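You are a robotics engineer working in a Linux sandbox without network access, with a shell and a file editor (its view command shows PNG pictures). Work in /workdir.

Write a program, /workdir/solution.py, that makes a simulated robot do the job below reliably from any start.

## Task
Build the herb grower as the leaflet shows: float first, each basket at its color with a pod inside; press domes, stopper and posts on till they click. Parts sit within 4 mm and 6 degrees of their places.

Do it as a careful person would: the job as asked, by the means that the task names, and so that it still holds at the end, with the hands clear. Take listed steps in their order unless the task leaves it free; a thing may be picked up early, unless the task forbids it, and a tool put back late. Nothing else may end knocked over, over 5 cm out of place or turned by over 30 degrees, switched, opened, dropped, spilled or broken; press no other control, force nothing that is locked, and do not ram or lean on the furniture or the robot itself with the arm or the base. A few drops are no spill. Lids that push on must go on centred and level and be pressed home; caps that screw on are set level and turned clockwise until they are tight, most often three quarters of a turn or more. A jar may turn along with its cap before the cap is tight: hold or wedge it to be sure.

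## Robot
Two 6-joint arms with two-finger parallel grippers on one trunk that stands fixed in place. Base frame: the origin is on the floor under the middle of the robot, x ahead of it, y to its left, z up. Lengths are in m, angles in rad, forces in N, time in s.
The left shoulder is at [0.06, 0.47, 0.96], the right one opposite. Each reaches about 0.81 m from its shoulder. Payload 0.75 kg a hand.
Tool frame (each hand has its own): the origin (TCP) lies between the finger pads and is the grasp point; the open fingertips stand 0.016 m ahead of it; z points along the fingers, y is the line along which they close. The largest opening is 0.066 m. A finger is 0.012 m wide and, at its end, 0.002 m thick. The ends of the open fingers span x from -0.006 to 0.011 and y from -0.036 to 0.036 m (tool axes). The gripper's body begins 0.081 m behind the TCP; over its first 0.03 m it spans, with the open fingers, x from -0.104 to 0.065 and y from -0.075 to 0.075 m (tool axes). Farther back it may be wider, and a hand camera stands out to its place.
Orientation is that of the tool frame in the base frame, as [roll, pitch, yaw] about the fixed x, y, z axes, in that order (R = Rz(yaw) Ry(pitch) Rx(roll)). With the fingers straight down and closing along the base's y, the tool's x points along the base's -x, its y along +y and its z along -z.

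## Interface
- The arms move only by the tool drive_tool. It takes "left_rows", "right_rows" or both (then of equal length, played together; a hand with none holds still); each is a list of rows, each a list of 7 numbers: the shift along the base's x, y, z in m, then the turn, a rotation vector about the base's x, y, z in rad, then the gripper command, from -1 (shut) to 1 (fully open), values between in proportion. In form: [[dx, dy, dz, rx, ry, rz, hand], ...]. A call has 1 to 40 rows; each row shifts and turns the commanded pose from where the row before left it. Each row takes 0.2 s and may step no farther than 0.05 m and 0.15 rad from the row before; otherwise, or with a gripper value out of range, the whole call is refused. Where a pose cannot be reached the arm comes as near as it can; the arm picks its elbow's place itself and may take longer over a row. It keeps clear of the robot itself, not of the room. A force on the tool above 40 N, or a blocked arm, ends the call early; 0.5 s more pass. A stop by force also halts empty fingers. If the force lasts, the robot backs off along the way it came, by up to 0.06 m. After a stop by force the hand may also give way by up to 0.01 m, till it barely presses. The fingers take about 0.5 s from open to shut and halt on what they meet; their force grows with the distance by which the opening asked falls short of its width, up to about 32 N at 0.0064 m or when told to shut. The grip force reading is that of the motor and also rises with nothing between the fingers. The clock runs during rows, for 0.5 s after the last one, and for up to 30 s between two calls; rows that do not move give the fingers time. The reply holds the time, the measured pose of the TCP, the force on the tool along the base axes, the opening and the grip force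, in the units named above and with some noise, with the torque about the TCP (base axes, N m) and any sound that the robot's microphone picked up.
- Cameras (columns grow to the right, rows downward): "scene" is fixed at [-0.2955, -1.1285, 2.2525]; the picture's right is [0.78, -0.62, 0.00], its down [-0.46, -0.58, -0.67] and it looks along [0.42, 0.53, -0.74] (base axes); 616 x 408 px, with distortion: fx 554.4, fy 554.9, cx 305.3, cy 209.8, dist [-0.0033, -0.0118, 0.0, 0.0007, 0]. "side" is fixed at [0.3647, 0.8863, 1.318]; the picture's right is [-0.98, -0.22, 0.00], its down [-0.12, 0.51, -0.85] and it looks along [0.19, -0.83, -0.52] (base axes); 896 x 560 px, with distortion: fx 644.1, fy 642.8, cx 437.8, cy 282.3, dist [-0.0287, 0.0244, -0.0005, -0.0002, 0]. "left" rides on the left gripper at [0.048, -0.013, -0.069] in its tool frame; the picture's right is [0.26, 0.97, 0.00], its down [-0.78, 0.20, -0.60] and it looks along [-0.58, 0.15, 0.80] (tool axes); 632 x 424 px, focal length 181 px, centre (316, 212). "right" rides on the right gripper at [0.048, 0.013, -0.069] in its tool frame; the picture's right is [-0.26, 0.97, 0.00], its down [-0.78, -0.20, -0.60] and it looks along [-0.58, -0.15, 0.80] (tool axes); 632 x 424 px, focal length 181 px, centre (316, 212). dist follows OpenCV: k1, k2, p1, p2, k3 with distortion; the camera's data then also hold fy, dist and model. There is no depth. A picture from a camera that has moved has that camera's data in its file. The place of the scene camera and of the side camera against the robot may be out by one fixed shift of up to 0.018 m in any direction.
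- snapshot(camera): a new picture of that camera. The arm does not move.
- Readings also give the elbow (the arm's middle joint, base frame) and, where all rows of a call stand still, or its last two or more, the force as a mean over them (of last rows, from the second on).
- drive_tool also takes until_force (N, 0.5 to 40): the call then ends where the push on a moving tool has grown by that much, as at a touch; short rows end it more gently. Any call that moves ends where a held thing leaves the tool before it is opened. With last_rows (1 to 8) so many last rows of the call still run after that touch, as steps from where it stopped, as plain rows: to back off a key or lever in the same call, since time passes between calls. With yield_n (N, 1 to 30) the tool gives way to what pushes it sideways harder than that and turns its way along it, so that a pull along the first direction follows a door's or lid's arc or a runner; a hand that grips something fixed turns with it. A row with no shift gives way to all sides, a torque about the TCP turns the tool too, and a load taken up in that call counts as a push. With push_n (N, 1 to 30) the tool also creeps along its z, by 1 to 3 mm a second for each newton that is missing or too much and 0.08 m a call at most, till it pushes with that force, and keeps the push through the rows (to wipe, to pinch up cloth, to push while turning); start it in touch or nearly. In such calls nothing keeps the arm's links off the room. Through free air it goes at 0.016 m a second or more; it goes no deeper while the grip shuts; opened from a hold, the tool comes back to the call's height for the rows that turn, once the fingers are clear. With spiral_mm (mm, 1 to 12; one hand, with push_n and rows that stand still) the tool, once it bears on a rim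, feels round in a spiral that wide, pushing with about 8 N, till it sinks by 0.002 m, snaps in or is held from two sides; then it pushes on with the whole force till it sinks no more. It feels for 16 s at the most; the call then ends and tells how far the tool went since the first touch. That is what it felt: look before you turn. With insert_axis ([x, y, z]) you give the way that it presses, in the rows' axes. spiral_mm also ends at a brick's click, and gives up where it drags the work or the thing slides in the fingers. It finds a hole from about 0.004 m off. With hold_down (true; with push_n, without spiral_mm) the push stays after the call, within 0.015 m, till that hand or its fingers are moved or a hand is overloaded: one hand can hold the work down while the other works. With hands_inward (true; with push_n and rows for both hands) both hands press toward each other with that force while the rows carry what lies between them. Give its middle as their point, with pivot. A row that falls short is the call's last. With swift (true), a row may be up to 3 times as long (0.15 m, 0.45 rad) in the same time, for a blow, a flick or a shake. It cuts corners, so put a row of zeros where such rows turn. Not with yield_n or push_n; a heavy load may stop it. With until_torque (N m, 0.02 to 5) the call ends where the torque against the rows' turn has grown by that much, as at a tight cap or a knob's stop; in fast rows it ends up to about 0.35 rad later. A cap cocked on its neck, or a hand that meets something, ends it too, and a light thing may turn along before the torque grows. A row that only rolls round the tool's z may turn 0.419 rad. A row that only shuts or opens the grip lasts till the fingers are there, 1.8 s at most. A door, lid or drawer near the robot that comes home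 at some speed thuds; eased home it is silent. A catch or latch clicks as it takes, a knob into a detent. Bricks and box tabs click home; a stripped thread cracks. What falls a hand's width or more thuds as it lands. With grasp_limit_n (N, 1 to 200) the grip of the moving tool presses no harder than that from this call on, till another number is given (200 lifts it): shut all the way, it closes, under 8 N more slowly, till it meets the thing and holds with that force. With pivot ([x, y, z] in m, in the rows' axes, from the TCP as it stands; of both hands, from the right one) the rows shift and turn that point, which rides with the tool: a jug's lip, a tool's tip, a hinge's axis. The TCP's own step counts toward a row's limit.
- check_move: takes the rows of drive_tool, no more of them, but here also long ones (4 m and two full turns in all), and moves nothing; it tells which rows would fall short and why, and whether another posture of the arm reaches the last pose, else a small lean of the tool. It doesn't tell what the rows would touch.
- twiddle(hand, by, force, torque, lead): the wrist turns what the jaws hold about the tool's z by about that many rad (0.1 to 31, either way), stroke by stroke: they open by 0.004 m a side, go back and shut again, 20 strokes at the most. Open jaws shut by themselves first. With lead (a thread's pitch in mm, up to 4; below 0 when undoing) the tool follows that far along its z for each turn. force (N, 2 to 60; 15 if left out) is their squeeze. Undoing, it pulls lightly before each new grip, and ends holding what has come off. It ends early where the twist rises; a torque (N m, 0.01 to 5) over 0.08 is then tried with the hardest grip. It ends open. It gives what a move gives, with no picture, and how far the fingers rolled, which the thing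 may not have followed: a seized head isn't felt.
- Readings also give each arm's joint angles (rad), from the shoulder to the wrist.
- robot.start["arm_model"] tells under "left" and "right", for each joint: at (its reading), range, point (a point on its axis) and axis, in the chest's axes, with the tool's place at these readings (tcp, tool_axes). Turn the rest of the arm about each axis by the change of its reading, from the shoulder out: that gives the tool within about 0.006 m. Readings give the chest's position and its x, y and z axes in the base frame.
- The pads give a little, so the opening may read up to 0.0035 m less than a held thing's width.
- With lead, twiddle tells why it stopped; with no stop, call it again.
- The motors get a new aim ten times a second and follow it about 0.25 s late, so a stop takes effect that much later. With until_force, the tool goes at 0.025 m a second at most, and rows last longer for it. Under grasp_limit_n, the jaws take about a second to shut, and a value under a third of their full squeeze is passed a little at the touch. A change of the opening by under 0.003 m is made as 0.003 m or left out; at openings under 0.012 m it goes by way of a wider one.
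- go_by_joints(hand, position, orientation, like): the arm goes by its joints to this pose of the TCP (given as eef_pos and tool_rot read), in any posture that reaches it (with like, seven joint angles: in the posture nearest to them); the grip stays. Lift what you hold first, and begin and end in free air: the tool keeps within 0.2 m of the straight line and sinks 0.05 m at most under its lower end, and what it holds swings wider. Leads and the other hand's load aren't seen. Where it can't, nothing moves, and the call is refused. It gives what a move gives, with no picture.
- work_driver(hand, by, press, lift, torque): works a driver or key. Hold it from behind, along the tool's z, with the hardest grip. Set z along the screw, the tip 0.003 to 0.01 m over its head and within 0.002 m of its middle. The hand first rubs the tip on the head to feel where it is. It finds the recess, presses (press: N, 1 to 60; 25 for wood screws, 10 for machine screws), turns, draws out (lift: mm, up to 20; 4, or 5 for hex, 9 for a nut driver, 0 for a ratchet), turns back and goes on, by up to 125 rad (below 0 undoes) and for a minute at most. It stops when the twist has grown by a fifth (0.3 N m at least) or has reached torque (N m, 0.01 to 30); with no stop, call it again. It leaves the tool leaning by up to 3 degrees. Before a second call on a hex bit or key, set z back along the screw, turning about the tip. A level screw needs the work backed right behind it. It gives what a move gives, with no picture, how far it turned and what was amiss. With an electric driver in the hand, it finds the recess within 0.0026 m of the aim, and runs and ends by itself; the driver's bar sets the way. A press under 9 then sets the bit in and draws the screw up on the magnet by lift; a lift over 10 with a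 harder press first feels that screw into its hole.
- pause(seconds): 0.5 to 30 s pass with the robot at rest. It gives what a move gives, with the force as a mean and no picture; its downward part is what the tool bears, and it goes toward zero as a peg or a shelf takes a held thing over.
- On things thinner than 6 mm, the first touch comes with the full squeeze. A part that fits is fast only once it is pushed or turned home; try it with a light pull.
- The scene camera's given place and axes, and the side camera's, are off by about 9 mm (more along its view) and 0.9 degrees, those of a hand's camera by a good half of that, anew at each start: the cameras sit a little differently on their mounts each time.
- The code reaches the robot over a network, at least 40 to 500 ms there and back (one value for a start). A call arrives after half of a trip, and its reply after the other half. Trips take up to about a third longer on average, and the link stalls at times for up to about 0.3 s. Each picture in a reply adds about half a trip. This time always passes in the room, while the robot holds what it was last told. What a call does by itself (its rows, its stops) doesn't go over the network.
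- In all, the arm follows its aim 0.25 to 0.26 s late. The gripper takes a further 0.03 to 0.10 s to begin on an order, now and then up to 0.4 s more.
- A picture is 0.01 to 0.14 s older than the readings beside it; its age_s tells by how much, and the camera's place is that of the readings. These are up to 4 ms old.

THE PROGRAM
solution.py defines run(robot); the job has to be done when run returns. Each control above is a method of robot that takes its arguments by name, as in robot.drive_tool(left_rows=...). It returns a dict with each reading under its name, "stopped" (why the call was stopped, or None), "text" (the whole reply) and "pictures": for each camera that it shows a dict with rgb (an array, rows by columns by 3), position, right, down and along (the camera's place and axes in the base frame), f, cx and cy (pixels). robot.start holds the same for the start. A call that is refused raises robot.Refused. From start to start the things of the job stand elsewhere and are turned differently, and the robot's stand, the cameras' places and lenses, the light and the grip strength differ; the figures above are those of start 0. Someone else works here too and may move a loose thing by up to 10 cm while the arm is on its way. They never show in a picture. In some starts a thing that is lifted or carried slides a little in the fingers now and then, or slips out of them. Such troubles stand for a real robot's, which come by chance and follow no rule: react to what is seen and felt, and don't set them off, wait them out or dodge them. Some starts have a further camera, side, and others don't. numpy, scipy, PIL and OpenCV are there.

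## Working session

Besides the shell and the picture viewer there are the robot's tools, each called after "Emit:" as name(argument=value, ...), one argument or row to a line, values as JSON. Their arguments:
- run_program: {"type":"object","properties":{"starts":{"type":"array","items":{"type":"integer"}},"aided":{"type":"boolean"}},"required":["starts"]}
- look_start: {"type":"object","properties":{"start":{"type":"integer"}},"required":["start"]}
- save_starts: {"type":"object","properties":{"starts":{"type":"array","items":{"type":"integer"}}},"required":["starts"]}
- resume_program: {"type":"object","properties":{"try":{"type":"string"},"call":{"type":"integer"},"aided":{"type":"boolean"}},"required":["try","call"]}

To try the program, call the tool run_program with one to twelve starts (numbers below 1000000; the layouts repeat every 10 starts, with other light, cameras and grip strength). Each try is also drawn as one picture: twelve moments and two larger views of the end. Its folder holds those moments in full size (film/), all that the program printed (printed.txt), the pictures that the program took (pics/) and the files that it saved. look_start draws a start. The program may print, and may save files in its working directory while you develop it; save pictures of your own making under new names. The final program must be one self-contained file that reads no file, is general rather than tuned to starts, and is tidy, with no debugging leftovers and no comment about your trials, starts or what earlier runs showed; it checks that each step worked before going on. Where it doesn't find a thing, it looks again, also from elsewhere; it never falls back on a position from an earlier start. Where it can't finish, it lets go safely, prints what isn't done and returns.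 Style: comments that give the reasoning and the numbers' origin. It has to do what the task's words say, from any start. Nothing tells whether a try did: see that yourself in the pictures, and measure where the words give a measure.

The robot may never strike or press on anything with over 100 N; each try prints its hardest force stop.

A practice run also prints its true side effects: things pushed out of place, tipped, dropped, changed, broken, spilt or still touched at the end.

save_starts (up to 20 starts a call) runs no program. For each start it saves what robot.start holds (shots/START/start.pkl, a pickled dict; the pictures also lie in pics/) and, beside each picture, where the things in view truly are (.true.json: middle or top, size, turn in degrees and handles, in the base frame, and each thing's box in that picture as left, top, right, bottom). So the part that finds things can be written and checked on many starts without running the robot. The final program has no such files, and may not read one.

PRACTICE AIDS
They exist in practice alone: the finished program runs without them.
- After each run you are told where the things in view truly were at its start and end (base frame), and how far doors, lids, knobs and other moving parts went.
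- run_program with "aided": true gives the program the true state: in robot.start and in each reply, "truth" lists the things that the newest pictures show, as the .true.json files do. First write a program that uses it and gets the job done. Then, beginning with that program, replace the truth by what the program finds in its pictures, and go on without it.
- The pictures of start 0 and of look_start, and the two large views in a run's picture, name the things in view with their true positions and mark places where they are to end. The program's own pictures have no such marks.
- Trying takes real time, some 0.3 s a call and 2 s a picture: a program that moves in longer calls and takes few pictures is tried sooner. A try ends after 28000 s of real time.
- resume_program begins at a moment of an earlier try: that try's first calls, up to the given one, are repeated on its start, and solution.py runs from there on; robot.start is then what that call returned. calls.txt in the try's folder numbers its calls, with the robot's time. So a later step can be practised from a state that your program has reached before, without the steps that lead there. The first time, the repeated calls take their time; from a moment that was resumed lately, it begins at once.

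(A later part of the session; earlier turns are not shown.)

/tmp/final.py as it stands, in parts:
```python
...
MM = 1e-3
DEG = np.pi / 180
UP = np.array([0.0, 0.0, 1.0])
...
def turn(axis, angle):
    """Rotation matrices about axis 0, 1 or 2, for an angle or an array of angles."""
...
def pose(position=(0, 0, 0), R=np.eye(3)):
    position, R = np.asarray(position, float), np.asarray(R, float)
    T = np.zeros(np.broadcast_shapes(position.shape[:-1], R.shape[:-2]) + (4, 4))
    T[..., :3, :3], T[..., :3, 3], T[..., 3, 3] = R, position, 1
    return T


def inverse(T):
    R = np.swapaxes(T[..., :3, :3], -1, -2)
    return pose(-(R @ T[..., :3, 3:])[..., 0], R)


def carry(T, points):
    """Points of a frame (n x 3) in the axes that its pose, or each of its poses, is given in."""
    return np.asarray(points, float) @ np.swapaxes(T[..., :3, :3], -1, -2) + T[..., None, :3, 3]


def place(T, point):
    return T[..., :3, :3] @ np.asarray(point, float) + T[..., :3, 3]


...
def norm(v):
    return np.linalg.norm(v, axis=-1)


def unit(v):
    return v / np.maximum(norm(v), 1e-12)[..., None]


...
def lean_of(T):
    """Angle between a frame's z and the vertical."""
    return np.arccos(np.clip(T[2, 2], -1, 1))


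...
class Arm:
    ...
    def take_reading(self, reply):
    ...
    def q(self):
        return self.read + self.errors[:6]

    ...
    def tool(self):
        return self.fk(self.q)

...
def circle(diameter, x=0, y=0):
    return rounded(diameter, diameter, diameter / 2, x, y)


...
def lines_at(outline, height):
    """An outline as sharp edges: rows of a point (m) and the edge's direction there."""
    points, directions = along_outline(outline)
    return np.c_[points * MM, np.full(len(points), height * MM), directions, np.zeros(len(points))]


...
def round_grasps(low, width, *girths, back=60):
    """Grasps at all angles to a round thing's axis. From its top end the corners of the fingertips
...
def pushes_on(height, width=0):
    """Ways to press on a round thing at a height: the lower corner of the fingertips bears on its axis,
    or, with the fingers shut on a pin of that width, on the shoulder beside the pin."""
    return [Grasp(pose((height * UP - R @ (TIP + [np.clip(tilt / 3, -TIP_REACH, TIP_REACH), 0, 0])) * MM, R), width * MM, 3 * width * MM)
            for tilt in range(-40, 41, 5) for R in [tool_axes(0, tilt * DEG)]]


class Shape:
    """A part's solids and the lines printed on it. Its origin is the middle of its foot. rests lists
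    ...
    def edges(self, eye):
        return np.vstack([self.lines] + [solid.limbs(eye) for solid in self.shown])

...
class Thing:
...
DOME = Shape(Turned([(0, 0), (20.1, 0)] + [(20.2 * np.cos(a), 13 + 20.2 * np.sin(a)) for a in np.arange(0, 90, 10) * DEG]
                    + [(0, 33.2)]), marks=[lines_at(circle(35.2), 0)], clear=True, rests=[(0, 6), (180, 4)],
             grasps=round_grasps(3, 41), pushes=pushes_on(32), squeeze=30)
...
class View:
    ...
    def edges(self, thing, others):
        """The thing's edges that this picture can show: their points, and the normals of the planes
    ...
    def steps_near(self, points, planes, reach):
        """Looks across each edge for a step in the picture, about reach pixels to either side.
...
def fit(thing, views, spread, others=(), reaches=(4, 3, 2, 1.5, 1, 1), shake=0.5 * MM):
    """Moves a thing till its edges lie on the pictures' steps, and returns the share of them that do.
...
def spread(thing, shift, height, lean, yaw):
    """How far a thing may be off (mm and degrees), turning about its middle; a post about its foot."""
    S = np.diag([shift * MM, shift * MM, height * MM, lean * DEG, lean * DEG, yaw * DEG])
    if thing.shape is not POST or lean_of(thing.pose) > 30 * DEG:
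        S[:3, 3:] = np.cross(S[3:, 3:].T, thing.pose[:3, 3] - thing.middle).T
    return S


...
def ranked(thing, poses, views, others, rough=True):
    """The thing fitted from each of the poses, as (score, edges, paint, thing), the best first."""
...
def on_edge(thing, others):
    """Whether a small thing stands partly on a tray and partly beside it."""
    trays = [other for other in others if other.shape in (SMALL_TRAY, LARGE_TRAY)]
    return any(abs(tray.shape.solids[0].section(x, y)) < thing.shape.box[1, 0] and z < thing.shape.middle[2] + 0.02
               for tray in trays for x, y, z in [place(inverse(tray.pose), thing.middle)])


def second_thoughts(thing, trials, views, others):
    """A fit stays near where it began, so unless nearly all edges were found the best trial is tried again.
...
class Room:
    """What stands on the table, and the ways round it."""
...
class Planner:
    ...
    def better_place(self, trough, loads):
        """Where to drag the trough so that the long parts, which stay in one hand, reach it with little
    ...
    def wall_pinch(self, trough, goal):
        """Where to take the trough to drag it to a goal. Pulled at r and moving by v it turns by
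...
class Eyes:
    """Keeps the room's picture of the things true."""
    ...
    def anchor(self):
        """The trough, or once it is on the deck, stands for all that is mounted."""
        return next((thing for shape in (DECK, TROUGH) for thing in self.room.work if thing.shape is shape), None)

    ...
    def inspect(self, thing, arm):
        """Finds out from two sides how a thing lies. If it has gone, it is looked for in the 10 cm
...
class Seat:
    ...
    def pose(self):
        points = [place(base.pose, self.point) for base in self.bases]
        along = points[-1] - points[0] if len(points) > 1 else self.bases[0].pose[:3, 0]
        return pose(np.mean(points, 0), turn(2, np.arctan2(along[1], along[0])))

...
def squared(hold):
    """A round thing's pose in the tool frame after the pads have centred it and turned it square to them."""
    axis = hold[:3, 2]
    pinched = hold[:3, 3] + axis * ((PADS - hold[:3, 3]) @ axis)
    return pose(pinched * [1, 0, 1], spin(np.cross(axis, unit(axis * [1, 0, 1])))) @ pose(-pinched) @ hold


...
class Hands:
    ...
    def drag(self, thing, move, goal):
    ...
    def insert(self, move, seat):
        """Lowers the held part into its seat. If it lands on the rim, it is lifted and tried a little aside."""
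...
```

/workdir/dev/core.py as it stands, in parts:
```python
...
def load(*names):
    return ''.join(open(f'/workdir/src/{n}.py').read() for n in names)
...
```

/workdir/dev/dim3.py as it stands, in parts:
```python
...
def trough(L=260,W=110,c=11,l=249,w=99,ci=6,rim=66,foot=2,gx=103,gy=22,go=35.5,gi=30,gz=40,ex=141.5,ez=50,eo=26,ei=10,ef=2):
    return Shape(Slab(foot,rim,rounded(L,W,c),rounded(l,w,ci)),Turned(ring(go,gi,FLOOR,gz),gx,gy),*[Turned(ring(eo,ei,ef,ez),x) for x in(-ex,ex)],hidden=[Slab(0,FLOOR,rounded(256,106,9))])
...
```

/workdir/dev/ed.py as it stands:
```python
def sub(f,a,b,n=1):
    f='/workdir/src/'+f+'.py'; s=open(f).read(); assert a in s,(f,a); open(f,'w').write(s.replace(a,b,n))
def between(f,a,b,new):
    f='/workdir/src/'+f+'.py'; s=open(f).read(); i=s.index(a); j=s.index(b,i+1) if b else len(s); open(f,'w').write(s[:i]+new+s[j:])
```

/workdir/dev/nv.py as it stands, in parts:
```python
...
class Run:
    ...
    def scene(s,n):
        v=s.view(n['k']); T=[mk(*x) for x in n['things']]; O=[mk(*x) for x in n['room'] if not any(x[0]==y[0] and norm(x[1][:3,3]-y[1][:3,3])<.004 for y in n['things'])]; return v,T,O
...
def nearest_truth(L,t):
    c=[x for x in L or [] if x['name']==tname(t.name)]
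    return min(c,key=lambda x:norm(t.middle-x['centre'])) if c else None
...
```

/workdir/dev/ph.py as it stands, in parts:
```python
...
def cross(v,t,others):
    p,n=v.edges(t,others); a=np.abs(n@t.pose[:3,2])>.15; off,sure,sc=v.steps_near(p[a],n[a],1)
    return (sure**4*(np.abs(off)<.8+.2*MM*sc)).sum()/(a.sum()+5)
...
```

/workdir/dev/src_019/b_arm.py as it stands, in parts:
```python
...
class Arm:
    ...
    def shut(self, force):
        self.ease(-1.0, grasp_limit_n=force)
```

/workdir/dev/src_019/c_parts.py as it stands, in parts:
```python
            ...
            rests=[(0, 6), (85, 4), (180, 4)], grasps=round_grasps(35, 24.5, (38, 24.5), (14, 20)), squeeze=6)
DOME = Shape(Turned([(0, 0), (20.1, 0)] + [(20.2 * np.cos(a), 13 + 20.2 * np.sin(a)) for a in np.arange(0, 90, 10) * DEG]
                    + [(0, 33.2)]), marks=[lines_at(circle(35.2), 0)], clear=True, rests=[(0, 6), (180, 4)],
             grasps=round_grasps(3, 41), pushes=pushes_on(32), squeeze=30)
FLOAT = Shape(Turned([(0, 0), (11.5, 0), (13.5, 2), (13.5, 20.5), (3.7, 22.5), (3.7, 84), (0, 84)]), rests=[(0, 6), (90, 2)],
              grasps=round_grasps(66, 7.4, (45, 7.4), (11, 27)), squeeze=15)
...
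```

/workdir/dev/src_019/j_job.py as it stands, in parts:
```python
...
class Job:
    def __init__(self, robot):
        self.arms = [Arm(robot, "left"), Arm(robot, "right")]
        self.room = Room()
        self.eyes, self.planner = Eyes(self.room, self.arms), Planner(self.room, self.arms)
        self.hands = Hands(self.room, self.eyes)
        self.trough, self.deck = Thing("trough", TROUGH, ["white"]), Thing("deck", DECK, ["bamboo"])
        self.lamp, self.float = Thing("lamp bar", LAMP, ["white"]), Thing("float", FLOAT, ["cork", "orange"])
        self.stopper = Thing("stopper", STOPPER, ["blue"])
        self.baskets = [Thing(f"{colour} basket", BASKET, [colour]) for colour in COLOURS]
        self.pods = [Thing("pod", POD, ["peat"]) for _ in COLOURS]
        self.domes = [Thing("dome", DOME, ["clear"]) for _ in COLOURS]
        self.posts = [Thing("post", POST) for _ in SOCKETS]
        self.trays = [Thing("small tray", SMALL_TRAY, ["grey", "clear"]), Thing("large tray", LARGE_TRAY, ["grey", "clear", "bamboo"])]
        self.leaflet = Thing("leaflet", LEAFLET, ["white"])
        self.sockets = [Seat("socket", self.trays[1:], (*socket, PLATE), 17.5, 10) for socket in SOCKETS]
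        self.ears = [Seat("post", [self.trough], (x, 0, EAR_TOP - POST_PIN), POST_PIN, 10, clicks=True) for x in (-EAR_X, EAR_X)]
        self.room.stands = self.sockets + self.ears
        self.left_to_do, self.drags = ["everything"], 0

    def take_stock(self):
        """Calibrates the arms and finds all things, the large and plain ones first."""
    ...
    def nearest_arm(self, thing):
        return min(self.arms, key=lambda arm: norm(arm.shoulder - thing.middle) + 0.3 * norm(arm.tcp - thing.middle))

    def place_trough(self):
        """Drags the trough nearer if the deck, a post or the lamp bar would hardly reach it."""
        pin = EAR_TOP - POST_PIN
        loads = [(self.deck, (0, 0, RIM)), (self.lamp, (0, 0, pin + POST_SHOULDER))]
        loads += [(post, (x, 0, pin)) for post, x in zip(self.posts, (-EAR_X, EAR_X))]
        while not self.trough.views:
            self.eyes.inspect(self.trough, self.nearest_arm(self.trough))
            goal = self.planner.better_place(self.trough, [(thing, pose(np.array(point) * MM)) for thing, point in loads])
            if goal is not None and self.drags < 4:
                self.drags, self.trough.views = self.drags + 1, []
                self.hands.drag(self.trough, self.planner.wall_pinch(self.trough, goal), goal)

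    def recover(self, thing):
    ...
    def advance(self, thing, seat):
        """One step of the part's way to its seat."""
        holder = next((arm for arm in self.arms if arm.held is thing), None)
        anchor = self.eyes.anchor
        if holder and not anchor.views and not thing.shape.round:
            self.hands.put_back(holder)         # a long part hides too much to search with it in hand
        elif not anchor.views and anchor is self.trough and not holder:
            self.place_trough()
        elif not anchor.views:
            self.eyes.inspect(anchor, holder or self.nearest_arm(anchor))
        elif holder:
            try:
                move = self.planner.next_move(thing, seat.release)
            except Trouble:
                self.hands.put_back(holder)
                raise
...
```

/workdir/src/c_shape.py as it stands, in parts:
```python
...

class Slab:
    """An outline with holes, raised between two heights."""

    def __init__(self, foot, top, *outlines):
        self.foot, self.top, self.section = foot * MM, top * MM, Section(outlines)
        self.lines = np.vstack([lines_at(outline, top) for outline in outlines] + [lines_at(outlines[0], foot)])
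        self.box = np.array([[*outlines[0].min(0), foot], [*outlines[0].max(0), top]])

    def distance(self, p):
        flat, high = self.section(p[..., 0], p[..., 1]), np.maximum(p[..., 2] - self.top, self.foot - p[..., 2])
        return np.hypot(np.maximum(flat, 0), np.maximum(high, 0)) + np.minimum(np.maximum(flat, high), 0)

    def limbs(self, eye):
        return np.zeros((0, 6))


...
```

View /workdir/v/a.png

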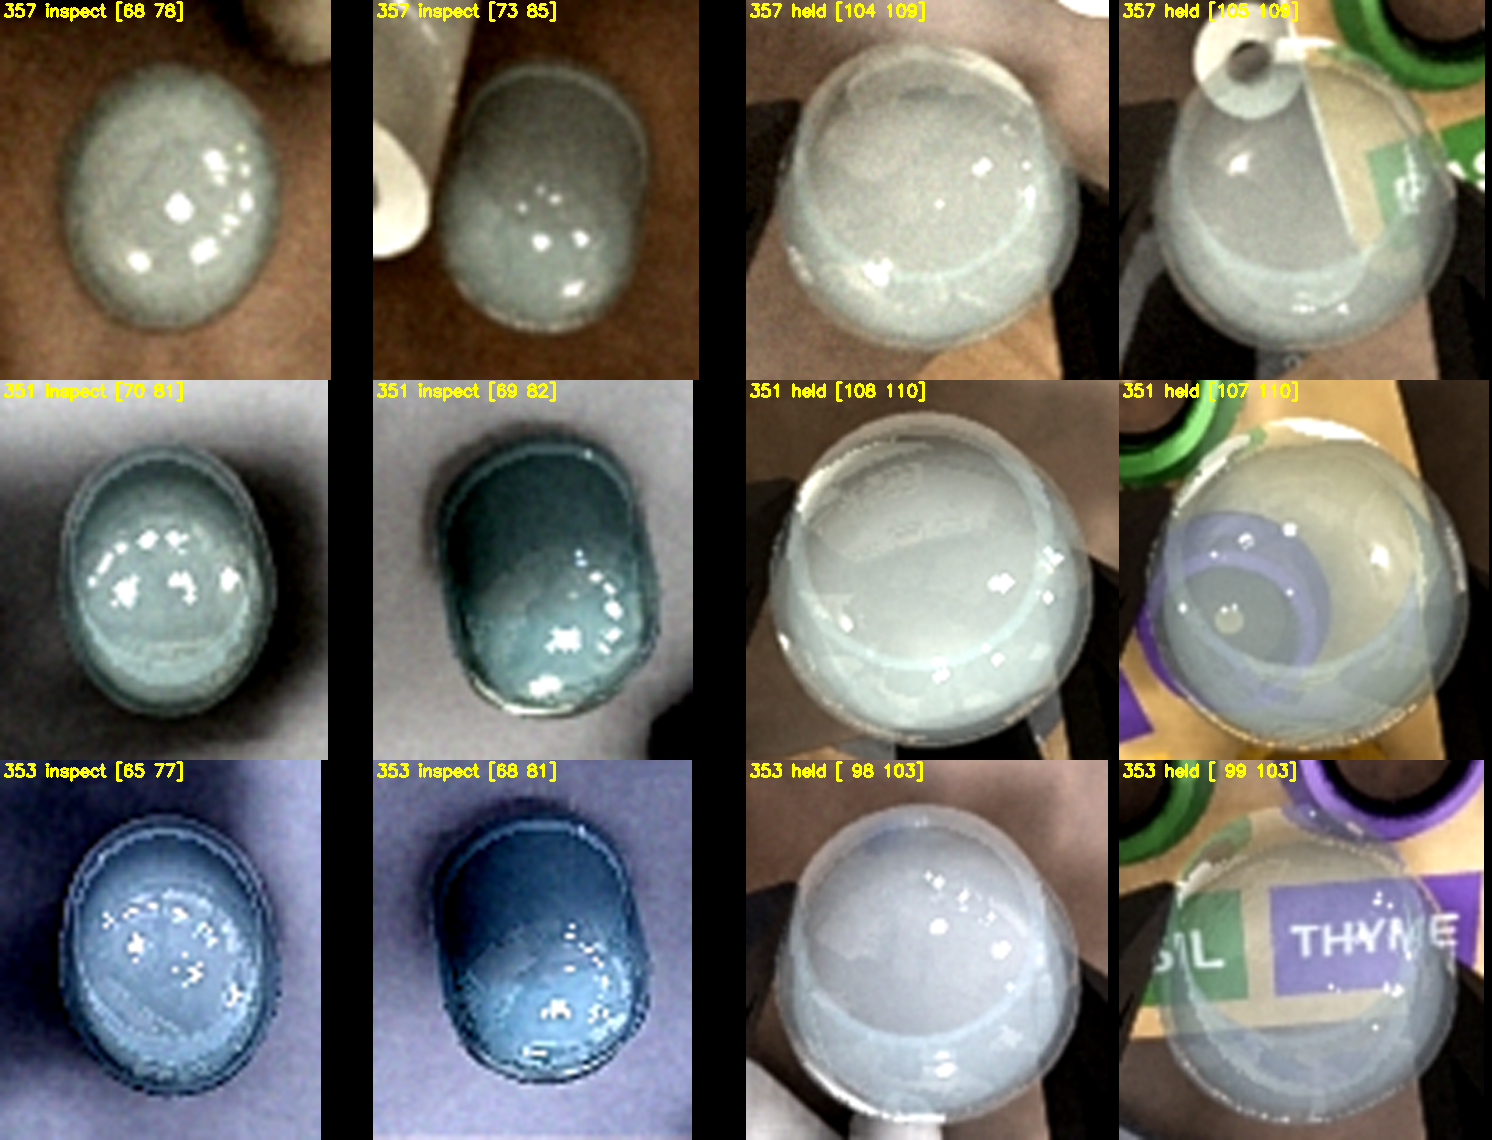

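```bash
cd /workdir/dev && cat > x2.py <<'E'
# collects dome cases (views + scene) into one pickle of light records
from nv import *
import glob
C=[]
for d in sorted(glob.glob('/workdir/runs/01[789]_start*')+glob.glob('/workdir/runs/020_start*')):
    r=Run(d); N=r.N
    for i,n in enumerate(N):
        if n['things'] and n['things'][0][0]=='dome' and n['tag'] in('inspect','hover','held','set down','line up','push'):
            C.append((d.split('/')[-1],i,n['tag'],n['t'],n['k']))
pickle.dump(C,open('x2.pkl','wb')); print(len(C))
E
python x2.py; cat > dome.py <<'E'
from nv import *
class Capped(Turned):
    def __init__(self, radius, waist, rim=None):
        rim=rim or radius
        super().__init__([(0, 0), (rim, 0)] + [(radius * np.cos(a), waist + radius * np.sin(a)) for a in np.arange(0, 90, 10) * DEG] + [(0, waist + radius)])
        self.centre, self.radius, self.walls = waist * MM * UP, radius * MM, self.walls[self.walls[:, 1] < waist * MM]
    def limbs(self, eye):
        sight = unit(eye - self.centre); sine = self.radius / max(norm(eye - self.centre), self.radius)
        u = unit(np.cross(sight, [0.1, 1, 0.01]))
        out = turn(2, np.arange(0,360,7.5)*DEG)[:, :2, 0] @ [u, np.cross(sight, u)]
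        rows = np.c_[self.centre + self.radius * (sine * sight + np.sqrt(1 - sine ** 2) * out), np.cross(sight, out)]
        return np.vstack([super().limbs(eye), rows[rows[:, 2] > self.centre[2]]])
def newdome(R=20.2,waist=13,inner=35.2,rim=None):
    return Shape(Capped(R,waist,rim), marks=[lines_at(circle(inner), 0)] if inner else [], clear=True, rests=[(0, 6), (180, 4)], grasps=round_grasps(3, 41), pushes=pushes_on(32), squeeze=30)
def cases(tag,step=1):
    C=pickle.load(open('/workdir/dev/x2.pkl','rb')); last=None
    runs=sorted({c[0] for c in C})[::step]
    for d in runs:
        r=Run(d); G={}
        for c in C:
            if c[0]==d and c[2]==tag: G.setdefault(c[3],[]).append(r.N[c[1]])
        for t,ns in G.items(): yield r,ns
E
cat > x3.py <<'E'
from dome import *
S=newdome(); rows=[]
for r,ns in cases('inspect',3):
    if len(ns)!=2: continue
    V=[r.scene(n)[0] for n in ns]; _,T,O=r.scene(ns[0]); t=T[0]; x=nearest_truth(r.P[ns[0]['k']]['truth'],t)
    if not x or x['tilt']>0 or x['centre'][2]>.8 or norm(t.middle-x['centre'])>.02: continue
    t=Thing('dome',S,['clear'],pose(t.middle-S.middle)); e=fit(t,V,spread(t,3,3,0,1),O)
    for v in V:
        p,pl=v.edges(t,O); off,sure,sc=v.steps_near(p,pl,1.5); q=carry(inverse(t.pose),p)/MM
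        out=np.sign((pl*(p-place(t.pose,[0,0,.013]))).sum(1)); rad=np.hypot(q[:,0],q[:,1]); ey=unit(place(inverse(t.pose),v.eye)*[1,1,0]); az=np.degrees(np.arccos(np.clip(unit(q*[1,1,0])@ey,-1,1)))
        out=np.where(q[:,2]<.1,np.sign((pl*(p-t.pose[:3,3])).sum(1)),out)
        part=np.where(q[:,2]>13,0,np.where(q[:,2]>.1,1,np.where(rad>19,2,3)))
        rows+=list(zip(part,az,out*off/sc/MM,sure,np.abs(off)<.8+.4*MM*sc))
R=np.array(rows,float)
for k,nm in enumerate(('sphere','wall','outer','inner')):
    for a in range(0,180,30):
        s=(R[:,0]==k)&(R[:,1]>=a)&(R[:,1]<a+30)
        if s.sum()>20: print(nm,a,s.sum(),'off %.2f sd %.2f sure %.2f hit %.2f'%(np.average(R[s,2],weights=R[s,3]),np.sqrt(np.cov(R[s,2],aweights=R[s,3])),R[s,3].mean(),(R[s,3]*R[s,4]).mean()))
E
time python x3.py
```

```text
2693
sphere 30 40 off 0.02 sd 0.56 sure 0.87 hit 0.83
sphere 60 1081 off 0.04 sd 0.76 sure 0.85 hit 0.74
sphere 90 2538 off 0.14 sd 0.82 sure 0.88 hit 0.73
sphere 120 1875 off 0.07 sd 0.68 sure 0.90 hit 0.80
sphere 150 1519 off -0.09 sd 0.63 sure 0.92 hit 0.83
wall 30 416 off -0.08 sd 0.47 sure 0.87 hit 0.84
wall 60 3752 off -0.12 sd 0.65 sure 0.85 hit 0.77
outer 0 1554 off -0.18 sd 0.51 sure 0.88 hit 0.82
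outer 30 1554 off -0.22 sd 0.59 sure 0.87 hit 0.79
outer 60 1547 off -0.11 sd 0.69 sure 0.84 hit 0.74
outer 90 1542 off 0.02 sd 1.02 sure 0.80 hit 0.57
outer 120 1543 off 0.07 sd 1.25 sure 0.62 hit 0.37
outer 150 1545 off -0.19 sd 1.20 sure 0.65 hit 0.37
inner 0 1554 off 0.19 sd 0.50 sure 0.88 hit 0.84
inner 30 1554 off 0.19 sd 0.56 sure 0.86 hit 0.80
inner 60 1547 off 0.29 sd 0.79 sure 0.80 hit 0.64
inner 90 1542 off 0.72 sd 1.10 sure 0.69 hit 0.38
inner 120 1542 off 0.22 sd 1.11 sure 0.58 hit 0.40
inner 150 1542 off 0.01 sd 1.04 sure 0.66 hit 0.47
real	0m15.429s
user	0m14.912s
sys	0m0.294s
```

```bash
cd /workdir/dev && cat > x4.py <<'E'
from dome import *
import dome, nv, sys
class Near(Capped):
    def limbs(self, eye):
        rim=np.vstack([lines_at(circle(d),0) for d in (40.2,35.2)])
        return np.vstack([super().limbs(eye), rim[unit(rim[:,:3])@unit(eye*[1,1,0])>self.cut]])
def near(cut):
    c=Near(20.2,13); c.cut=cut; S=Shape(c,clear=True,rests=[(0, 6), (180, 4)], grasps=round_grasps(3, 41), pushes=pushes_on(32), squeeze=30)
    S.edges=lambda eye:c.limbs(eye); return S
VAR={'old':DOME,'sil':newdome(),'near':near(-.1)}
if __name__=='__main__':
  out=[]
  for r,ns in cases('inspect'):
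    if len(ns)!=2: continue
    V=[r.scene(n)[0] for n in ns]; _,T,O=r.scene(ns[0]); t0=T[0]; x=nearest_truth(r.P[ns[0]['k']]['truth'],t0)
    if not x or norm(t0.middle-x['centre'])>.02 or x['tilt']>60: continue
    if not out: print(x)
    rng=np.random.default_rng(len(out)); T0=pose(t0.middle-DOME.middle+rng.normal(size=3)*[.002,.002,.001]); res={}
    for k,S in VAR.items():
        t=Thing('dome',S,['clear'],T0); t.askew=x['centre'][2]>.8
        R=second_thoughts(t,ranked(t,[T0],V,O),V,O)
        if R: res[k]=(R[0][1],R[0][2],lean_of(R[0][3].pose)/DEG,R[0][3].middle)
    out.append((r.d[-3:],ns[0]['t'],x['tilt'],np.array(x['centre']),V[0].arm.name,on_edge(t0,O),res))
  pickle.dump(out,open('x4.pkl','wb'))
E
time python x4.py; cat > x5.py <<'E'
import pickle,numpy as np
np.set_printoptions(precision=2,suppress=True,linewidth=200)
O=pickle.load(open('/workdir/dev/x4.pkl','rb'))
for k in O[0][-1]:
    L=[o for o in O if k in o[-1] and o[2]<2 and o[3][2]<.8]; le=np.array([o[-1][k][2] for o in L]); e=np.array([o[-1][k][0] for o in L])
    G={}
    for o in L: G.setdefault((o[0],o[4]),[]).append((o[-1][k][3]-o[3])*1000)
    res=np.vstack([np.array(g)-np.mean(g,0) for g in G.values() if len(g)>2])
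    print(k,len(L),'lean pct',np.percentile(le,[50,90,97,100]),'>6:',(le>6).sum(),'edges',np.percentile(e,[0,3,10,50,90]),'pos sd',res.std(0))
    print('   tilted',[(o[2],round(o[-1][k][2])) for o in O if k in o[-1] and o[2]>=2])
E
python x5.py
```

```text
{'name': 'humidity dome', 'centre': [0.457, -0.19, 0.764], 'size': [0.041, 0.041, 0.032], 'yaw': -90.0, 'tilt': 0, 'foot_top_z': [0.748, 0.779]}
old 398 lean pct [ 3.07  5.58  8.53 24.89] >6: 30 edges [0.39 0.47 0.53 0.67 0.77] pos sd [0.89 0.78 1.03]
   tilted [(23, 18), (23, 17), (20, 23), (20, 5), (20, 23), (20, 16), (4, 11), (14, 22), (15, 9), (15, 7), (23, 23), (23, 25), (20, 21), (20, 26), (23, 7), (23, 1), (23, 23), (23, 24), (15, 19), (20, 18), (20, 21), (7, 5), (23, 22), (23, 25), (21, 14), (18, 3), (20, 18), (20, 4), (23, 16), (23, 22)]
sil 398 lean pct [ 3.26  5.9   8.14 25.02] >6: 38 edges [0.39 0.49 0.55 0.68 0.77] pos sd [0.87 0.7  0.95]
   tilted [(23, 7), (23, 18), (20, 12), (20, 5), (20, 24), (20, 12), (4, 6), (14, 5), (15, 10), (15, 8), (23, 23), (23, 24), (20, 18), (20, 25), (23, 5), (23, 2), (23, 25), (23, 23), (15, 12), (20, 25), (20, 1), (7, 12), (23, 23), (23, 23), (21, 16), (18, 29), (20, 5), (20, 4), (23, 16), (23, 22)]
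near 398 lean pct [ 3.37  6.2   7.73 11.24] >6: 48 edges [0.48 0.55 0.61 0.77 0.85] pos sd [0.84 0.71 0.87]
   tilted [(23, 11), (23, 22), (20, 16), (20, 8), (20, 3), (20, 19), (4, 10), (14, 14), (15, 10), (15, 7), (23, 10), (23, 1), (20, 18), (20, 24), (23, 13), (23, 21), (23, 24), (23, 20), (15, 5), (20, 8), (20, 4), (7, 7), (23, 7), (23, 24), (21, 22), (18, 4), (20, 6), (20, 13), (23, 8), (23, 21)]
real	2m49.890s
user	2m46.841s
sys	0m2.139s
```

```bash
cd /workdir/dev && cat > x6.py <<'E'
# replay of dome picks: inspect -> hover -> shut -> held pictures
from x4 import *
import types, io, contextlib
def picks(step=1):
    C=pickle.load(open('/workdir/dev/x2.pkl','rb'))
    for d in sorted({c[0] for c in C})[::step]:
        r=Run(d); D=[r.N[c[1]] for c in C if c[0]==d]; shuts=[(rep['time_s'],rep) for nm,kw,rep in r.L if kw.get('grasp_limit_n')]
        for i,n in enumerate(D):
            if n['tag']=='hover' and i+1<len(D) and D[i+1]['tag']=='held':
                ins=[m for m in D[:i] if m['tag']=='inspect'][-2:]; later=[]
                for m in D[i+1:]:
                    if m['tag'] not in('held','line up'): break
                    later.append(m)
                rep=[x for t,x in shuts if n['t']<t<=D[i+1]['t']][-1]
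                yield r,ins,n,rep,later
def replay(r,ins,hov,rep,later,S,flat,Sh=None,inhand=None):
    V=[r.scene(n)[0] for n in ins]; _,T,O=r.scene(ins[0]); x=nearest_truth(r.P[hov['k']]['truth'],T[0])
    if not x or x['tilt']>0 or x['centre'][2]>.8 or lean_of(T[0].pose)>1: return []
    t=Thing('dome',S,['clear'],T[0].pose); v,Th,O=r.scene(hov); arm=v.arm
    if flat:
        t.pose=pose(t.middle-S.middle); e0=fit(t,V,spread(t,3,2,0,1),O); eh=fit(t,[v],spread(t,2,.8,0,1),O)
    else: t.pose=Th[0].pose; e0=eh=0
    arm.held=None; arm.take_reading(rep); arm.hold=arm.first_hold=squared(inverse(arm.tool)@t.pose); arm.took=types.SimpleNamespace(grasp=S.grasps[0]); out=[]
    t.shape=Sh or S
    for m in later:
        w,Tm,O=r.scene(m); arm.held=t
        if m['tag']=='held':
            room=Room(); room.things=O+[t]; E=Eyes(room,[arm]); before=arm.first_hold
            with contextlib.redirect_stdout(io.StringIO()): e=(inhand or Eyes.in_hand)(E,arm,w)
            alt=arm.first_hold is not before
        else:
            t.pose=w.tool@arm.hold; b=Tm[-1]; L=r.P[m['k']]['truth']; a,c=nearest_truth(L,t),nearest_truth(L,b)
            if a and c:
                err=((t.middle-b.middle)-np.subtract(a['centre'],c['centre']))*1000; y=unit(w.tool[:3,1]*[1,1,0]); xx=np.cross(y,UP)
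                out.append((r.d[-3:],m['t'],err@xx,err@y,err[2],lean_of(t.pose)/DEG,a['tilt'],e,alt,e0,eh,lean_of(w.tool@pose(R=turn(0,np.pi)))/DEG))
        arm.held=None
    return out
def report(k,R):
    A=np.array([x[2:] for x in R],float); d=np.abs(A[:,3]-A[:,4])
    print(k,len(A),'mean',A[:,:3].mean(0).round(2).tolist(),'sd',A[:,:3].std(0).round(2).tolist(),'>2mm',(np.hypot(A[:,0],A[:,1])>2).sum(),'lean err',np.percentile(d,[50,90,97,100]),'edges',np.percentile(A[:,5],[0,3,10,50]).round(2).tolist(),'alts',A[:,6].sum(),'e0',np.percentile(A[:,7],[0,3,10,50]).round(2).tolist(),'hover',np.percentile(A[:,8],[0,3,10,50]).round(2).tolist())
if __name__=='__main__':
    K={'asrun':(DOME,0),'oldflat':(DOME,1),'silflat':(VAR['sil'],1),'nearflat':(VAR['near'],1),'near+sil':(VAR['near'],1,VAR['sil']),'noinhand':(VAR['near'],1,None,lambda *a:0)}; R={k:[] for k in K}
    for p in picks():
        for k,a in K.items(): R[k]+=replay(*p,*a)
    for k in K: report(k,R[k])
    pickle.dump(R,open('x6.pkl','wb'))
E
time python x6.py
```

```text
Still running in the background as job /tmp/bash_jobs.1000/f63a72a70919 (pid 18076).
```

```bash
cd /workdir && python - <<'E'
import glob,re
for f in sorted(glob.glob('runs/0[12]*_start*/out.txt')):
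    st=''
    for l in open(f):
        if '=====' in l: st=l.split('=====')[1].strip()
        m=re.match(r'(\d+) locate (.+?) [\d.]+ [\d.]+ lean \S+ \[.*?\] \[(.*?)\]',l)
        if m:
            v=[float(x) for x in m[3].split()]
            d=(v[0]**2+v[1]**2)**.5
            if d>25 and m[2] in('trough','deck','lamp bar'): print(f[5:17],m[1],m[2],round(d),'during',st)
E
```

```text
010_start49/ 158 trough 62 during float
011_start55/ 1038 lamp bar 36 during lamp bar
011_start55/ 1135 lamp bar 35 during lamp bar
011_start59/ 947 deck 32 during deck
011_start60/ 611 deck 51 during deck
011_start60/ 623 deck 49 during deck
011_start61/ 247 trough 38 during float
012_start74/ 244 trough 70 during float
015_start91/ 189 trough 35 during float
016_start206 919 deck 75 during post
017_start303 133 trough 53 during float
018_start321 206 trough 37 during float
018_start324 2149 deck 56 during post
019_start342 1784 lamp bar 150 during lamp bar
020_start364 311 trough 73 during float
```

```bash
cat /tmp/bash_jobs.1000/f63a72a70919/stdout /tmp/bash_jobs.1000/f63a72a70919/stderr; ps aux | grep x6 | head -3
```

```text
agent    18251  0.0  0.0   4320  2664 ?        S    01:34   0:00 grep x6
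```

```bash
cd /workdir && python - <<'E'
import sys
sys.path.insert(0,'dev')
from ed import *
sub('j_job','''        self.left_to_do, self.drags = ["everything"], 0
''','''        self.left_to_do, self.drags = ["everything"], 0
        self.good_place = None                  # the trough's pose when it was last judged within reach
''')
sub('j_job','''        while not self.trough.views:
            self.eyes.inspect(self.trough, self.nearest_arm(self.trough))
            goal = self.planner.better_place(self.trough, [(thing, pose(np.array(point) * MM)) for thing, point in loads])
            if goal is not None and self.drags < 4:
                self.drags, self.trough.views = self.drags + 1, []
                self.hands.drag(self.trough, self.planner.wall_pinch(self.trough, goal), goal)
''','''        while not self.trough_stands_well():
            self.eyes.inspect(self.trough, self.nearest_arm(self.trough))
            goal = self.planner.better_place(self.trough, [(thing, pose(np.array(point) * MM)) for thing, point in loads])
            if goal is None or self.drags == 6:
                self.good_place = self.trough.pose
            else:
                self.drags, self.trough.views = self.drags + 1, []
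                self.hands.drag(self.trough, self.planner.wall_pinch(self.trough, goal), goal)
''')
sub('j_job','''    def place_trough(self):
''','''    def trough_stands_well(self):
        """Whether the trough's ears are still where they were judged, give or take what the arms disagree by."""
        return bool(self.trough.views) and self.good_place is not None and all(
            norm(place(self.trough.pose, ear.point) - place(self.good_place, ear.point)) < 0.015 for ear in self.ears)

    def place_trough(self):
''')
sub('j_job','''        elif not anchor.views and anchor is self.trough and not holder:
''','''        elif anchor is self.trough and not holder and not self.trough_stands_well():
''')
E
sed -n 78,100p src/j_job.py; grep -E "pull\?" runs/020_start3{50,51,52,55,59}/out.txt | cut -c10-120
```

```text
                 for basket, hole in zip(self.baskets, BASKET_HOLES)],
                [(Seat(f"pod in the {basket.name}", [basket], (0, 0, 3), 29, 7, slides=26), self.pods) for basket in self.baskets],
                [(Seat(f"dome on the {basket.name}", [basket], (0, 0, COLLAR), 12, 5, clicks=True), self.domes)
                 for basket in self.baskets],
                [(Seat("stopper", deck, (*FILL_HOLE, PLATE - PLUG), PLUG, 5.5, clicks=True), [self.stopper])],
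                [(ear, self.posts) for ear in self.ears],
                [(Seat("lamp bar", self.posts, (0, 0, POST_SHOULDER), 16.5, 5.5), [self.lamp])]]

    def nearest_arm(self, thing):
        return min(self.arms, key=lambda arm: norm(arm.shoulder - thing.middle) + 0.3 * norm(arm.tcp - thing.middle))

    def trough_stands_well(self):
        """Whether the trough's ears are still where they were judged, give or take what the arms disagree by."""
        return bool(self.trough.views) and self.good_place is not None and all(
            norm(place(self.trough.pose, ear.point) - place(self.good_place, ear.point)) < 0.015 for ear in self.ears)

    def place_trough(self):
        """Drags the trough nearer if the deck, a post or the lamp bar would hardly reach it."""
        pin = EAR_TOP - POST_PIN
        loads = [(self.deck, (0, 0, RIM)), (self.lamp, (0, 0, pin + POST_SHOULDER))]
        loads += [(post, (x, 0, pin)) for post, x in zip(self.posts, (-EAR_X, EAR_X))]
        while not self.trough_stands_well():
            self.eyes.inspect(self.trough, self.nearest_arm(self.trough))
start350/out.txt:132 pull? worst inf 1.11 [-60.  60.   0.   0.   0.   0.]
start350/out.txt:153 pull? worst inf 1.12 [-60.  60.   0.   0.   0.   0.]
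start350/out.txt:183 pull? worst 1.16 1.16 [-0. -0.  0.  0.  0.  0.]
start351/out.txt:129 pull? worst 5.87 1.97 [-0. 40.  0.  0.  0. 60.]
start351/out.txt:174 pull? worst 2.13 2.13 [-0. -0.  0.  0.  0.  0.]
start352/out.txt:134 pull? worst inf 3.79 [-100.   20.    0.    0.    0.   30.]
start352/out.txt:175 pull? worst inf 4.21 [-20.  20.   0.   0.   0.   0.]
start352/out.txt:197 pull? worst inf 4.27 [-20.  20.   0.   0.   0.   0.]
start352/out.txt:231 pull? worst 4.47 3.71 [-0. 20.  0.  0.  0.  0.]
start352/out.txt:262 pull? worst 4.34 4.34 [-0. -0.  0.  0.  0.  0.]
start355/out.txt:142 pull? worst 10.11 0.4 [-80.  20.   0.   0.   0.  15.]
start355/out.txt:169 pull? worst 0.47 0.47 [-0. -0.  0.  0.  0.  0.]
start359/out.txt:146 pull? worst inf 1.16 [ -0.  20.   0.   0.   0. -15.]
start359/out.txt:183 pull? worst 1.04 1.04 [-0. -0.  0.  0.  0.  0.]
```

```bash
cat /tmp/bash_jobs.1000/f63a72a70919/stdout /tmp/bash_jobs.1000/f63a72a70919/stderr
```

```text
asrun 282 mean [-0.11, -0.08, 1.02] sd [1.77, 0.66, 1.76] >2mm 36 lean err [ 0.7  4.6  7.5 19.3] edges [0.5, 0.55, 0.59, 0.67] alts 2.0 e0 [0.0, 0.0, 0.0, 0.0] hover [0.0, 0.0, 0.0, 0.0]
oldflat 282 mean [-0.2, -0.06, 1.27] sd [1.26, 0.67, 1.52] >2mm 26 lean err [ 0.7  3.3  5.5 25.1] edges [0.48, 0.55, 0.59, 0.68] alts 1.0 e0 [0.45, 0.57, 0.62, 0.69] hover [0.0, 0.54, 0.59, 0.7]
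silflat 282 mean [0.03, -0.03, 1.35] sd [1.25, 0.65, 1.55] >2mm 21 lean err [0.7 3.3 4.7 7.7] edges [0.47, 0.57, 0.61, 0.7] alts 1.0 e0 [0.46, 0.57, 0.63, 0.7] hover [0.52, 0.59, 0.64, 0.71]
nearflat 282 mean [-0.02, 0.0, 1.38] sd [1.26, 0.66, 1.61] >2mm 25 lean err [ 0.5  3.6  5.7 18.6] edges [0.51, 0.61, 0.65, 0.74] alts 2.0 e0 [0.5, 0.64, 0.7, 0.8] hover [0.56, 0.62, 0.71, 0.8]
near+sil 282 mean [0.03, -0.03, 1.33] sd [1.23, 0.65, 1.55] >2mm 20 lean err [0.7 3.2 4.8 7.8] edges [0.51, 0.57, 0.61, 0.7] alts 0.0 e0 [0.5, 0.64, 0.7, 0.8] hover [0.56, 0.62, 0.71, 0.8]
noinhand 282 mean [0.33, -0.09, 1.76] sd [1.35, 0.61, 1.62] >2mm 26 lean err [0.4 3.2 4.5 8.8] edges [0.0, 0.0, 0.0, 0.0] alts 0.0 e0 [0.5, 0.64, 0.7, 0.8] hover [0.56, 0.62, 0.71, 0.8]

real	24m7.702s
user	23m56.085s
sys	0m2.510s
```

```bash
cd /workdir && python - <<'E'
import sys
sys.path.insert(0,'dev')
from ed import *
sub('c_shape','''class Slab:
''','''class Capped(Turned):
    """Half a ball on a cylinder. Seen from above, its outline runs along the profile's circles
    instead of across them, so it gets evenly spaced points of its own."""

    def __init__(self, radius, waist):
        super().__init__([(0, 0), (radius, 0)] + [(radius * np.cos(a), waist + radius * np.sin(a)) for a in np.arange(0, 90, 10) * DEG]
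                         + [(0, waist + radius)])
        self.centre, self.radius, self.walls = waist * MM * UP, radius * MM, self.walls[self.walls[:, 1] < waist * MM]

    def limbs(self, eye):
        sight, sine = unit(eye - self.centre), min(1, self.radius / norm(eye - self.centre))
        across = unit(np.cross(sight, [0.1, 1, 0.01]))
        outward = turn(2, np.arange(0, 360, 7.5) * DEG)[:, :2, 0] @ [across, np.cross(sight, across)]
        rows = np.c_[self.centre + self.radius * (sine * sight + np.sqrt(1 - sine ** 2) * outward), np.cross(sight, outward)]
        return np.vstack([super().limbs(eye), rows[rows[:, 2] > self.centre[2]]])


class Slab:
''')
between('c_parts','DOME = Shape(','FLOAT = Shape','''DOME = Shape(Capped(20.2, 13), marks=[lines_at(circle(35.2), 0)], clear=True, rests=[(0, 6), (180, 4)],
             grasps=round_grasps(3, 41), pushes=pushes_on(32), squeeze=30)
''')
E
grep -n -A3 "^DOME" src/c_parts.py; cat dev/ed.py; sed -n 100,157p src/d_calib.py
```

```text
35:DOME = Shape(Capped(20.2, 13), marks=[lines_at(circle(35.2), 0)], clear=True, rests=[(0, 6), (180, 4)],
36-             grasps=round_grasps(3, 41), pushes=pushes_on(32), squeeze=30)
37-FLOAT = Shape(Turned([(0, 0), (11.5, 0), (13.5, 2), (13.5, 20.5), (3.7, 22.5), (3.7, 84), (0, 84)]), rests=[(0, 6), (90, 2)],
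38-              grasps=round_grasps(66, 7.4, (45, 7.4), (11, 27)), squeeze=15)
def sub(f,a,b,n=1):
    f='/workdir/src/'+f+'.py'; s=open(f).read(); assert a in s,(f,a); open(f,'w').write(s.replace(a,b,n))
def between(f,a,b,new):
    f='/workdir/src/'+f+'.py'; s=open(f).read(); i=s.index(a); j=s.index(b,i+1) if b else len(s); open(f,'w').write(s[:i]+new+s[j:])
        T = cameras(x)
        along = unit((T[:, :3, :3] @ rays[..., None])[..., 0])
        across, depth = np.eye(3) - along[:, :, None] * along[:, None, :], np.ones(len(picture))
        for _ in range(2):                          # where the rays meet, near ones counting more
            A = across * ((weight + 1e-6) / np.maximum(depth, 0.05) ** 2)[:, None, None]
            places = np.linalg.solve(summed(A) + 1e-9 * np.eye(3), summed(A @ T[:, :3, 3:]))[..., 0]
            error, depth = misfit(T, places)
        usable = summed(1.0 * ((depth < 0.06) | (depth > 5)))[corner] == 0
        weight = usable / (1 + (norm(error) / trust) ** 2) ** 2
        w = np.sqrt(weight)[:, None, None] / trust
        by_x = w * np.stack([misfit(cameras(x + d), places)[0] - error for d in 1e-4 * np.eye(len(x))], -1) / 1e-4
        by_place = w * np.stack([misfit(T, places + d)[0] - error for d in 1e-6 * np.eye(3)], -1) / 1e-6
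        # The corners' own places are eliminated from the equations (Schur complement).
        J = np.concatenate([by_x, w * error[..., None]], -1)
        mixed = summed(by_place.transpose(0, 2, 1) @ J)
        own = np.linalg.solve(summed(by_place.transpose(0, 2, 1) @ by_place) + 1e-3 * np.eye(3), mixed)
        H = np.einsum("nai,naj->ij", J, J) - np.einsum("nai,naj->ij", mixed, own)
        miss = off_outline(x)
        J = np.c_[np.stack([off_outline(x + d) - miss for d in 0.02 * np.eye(len(x))], -1) / 0.02, miss]
        # Neighbouring sightings share their errors, so they count a quarter.
        H = H / 4 + J.T @ (J / (1 + (miss[:, None] / (3 * trust)) ** 2))
        x = x - np.linalg.solve(H[:-1, :-1] + np.eye(len(x)), H[:-1, -1] + x)
    global DOUBT; DOUBT = np.tile(ARM_ERRORS, len(arms))[:, None] * np.linalg.cholesky(np.linalg.inv(H[:-1, :-1] + np.eye(len(x))))  #dev
    say('calibrated', x.reshape(-1, 15) * ARM_ERRORS * 1000, np.median(norm(error[usable])), 'outline', miss.std(), np.bincount([views[k].arm is arms[1] for k in picture]))  #dev
    correct(arms, views, x)
    return H[:-1, :-1] + np.eye(len(x))


def correct(arms, views, x):
    for arm, errors in zip(arms, x.reshape(-1, 15) * ARM_ERRORS):
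        arm.errors = errors
    for view in views:
        view.update()


def recalibrate(arms, views, things, firmness):
    """Pictures from opposite sides have few corners in common, but the things' edges tie them together,
    and the flat ones show what is level. Firmness is the matrix of the first calibration's equations."""
    first = np.concatenate([arm.errors / ARM_ERRORS for arm in arms])
    starts = [thing.pose for thing in things]
    spreads = [spread(thing, 8, 8, 2 if thing.shape.round or lean_of(thing.pose) else 0.05, 2) for thing in things]
    prior = block_diag(firmness, np.eye(6 * len(things)))
    x = np.zeros(len(prior))
    for reach in (3, 2, 1.5, 1, 1):
        H, g = prior.copy(), prior @ x
        for k, thing in enumerate(things):
            for view in showing(thing, views):
                # To move the camera one way is to move the thing the other way.
                cameras = view.arm.camera_at(view.read, view.arm.errors + 0.01 * np.diag(ARM_ERRORS))
                S = np.zeros((6, len(x)))
                S[:, 15 * arms.index(view.arm) + np.arange(15)] = -gap(thing.pose, cameras @ inverse(view.camera) @ thing.pose).T / 0.01
                S[:, len(first) + 6 * k + np.arange(6)] = spreads[k]
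                A = pull(view, thing, things, reach, 0.5 * MM)[0]
                H, g = H + S.T @ A[:, :6] @ S, g - S.T @ A[:, 6]
        x -= np.linalg.solve(H, g)
        correct(arms, views, first + x[:len(first)])
        for thing, start, S, step in zip(things, starts, spreads, x[len(first):].reshape(-1, 6)):
            thing.pose = nudged(start, S @ step)
```

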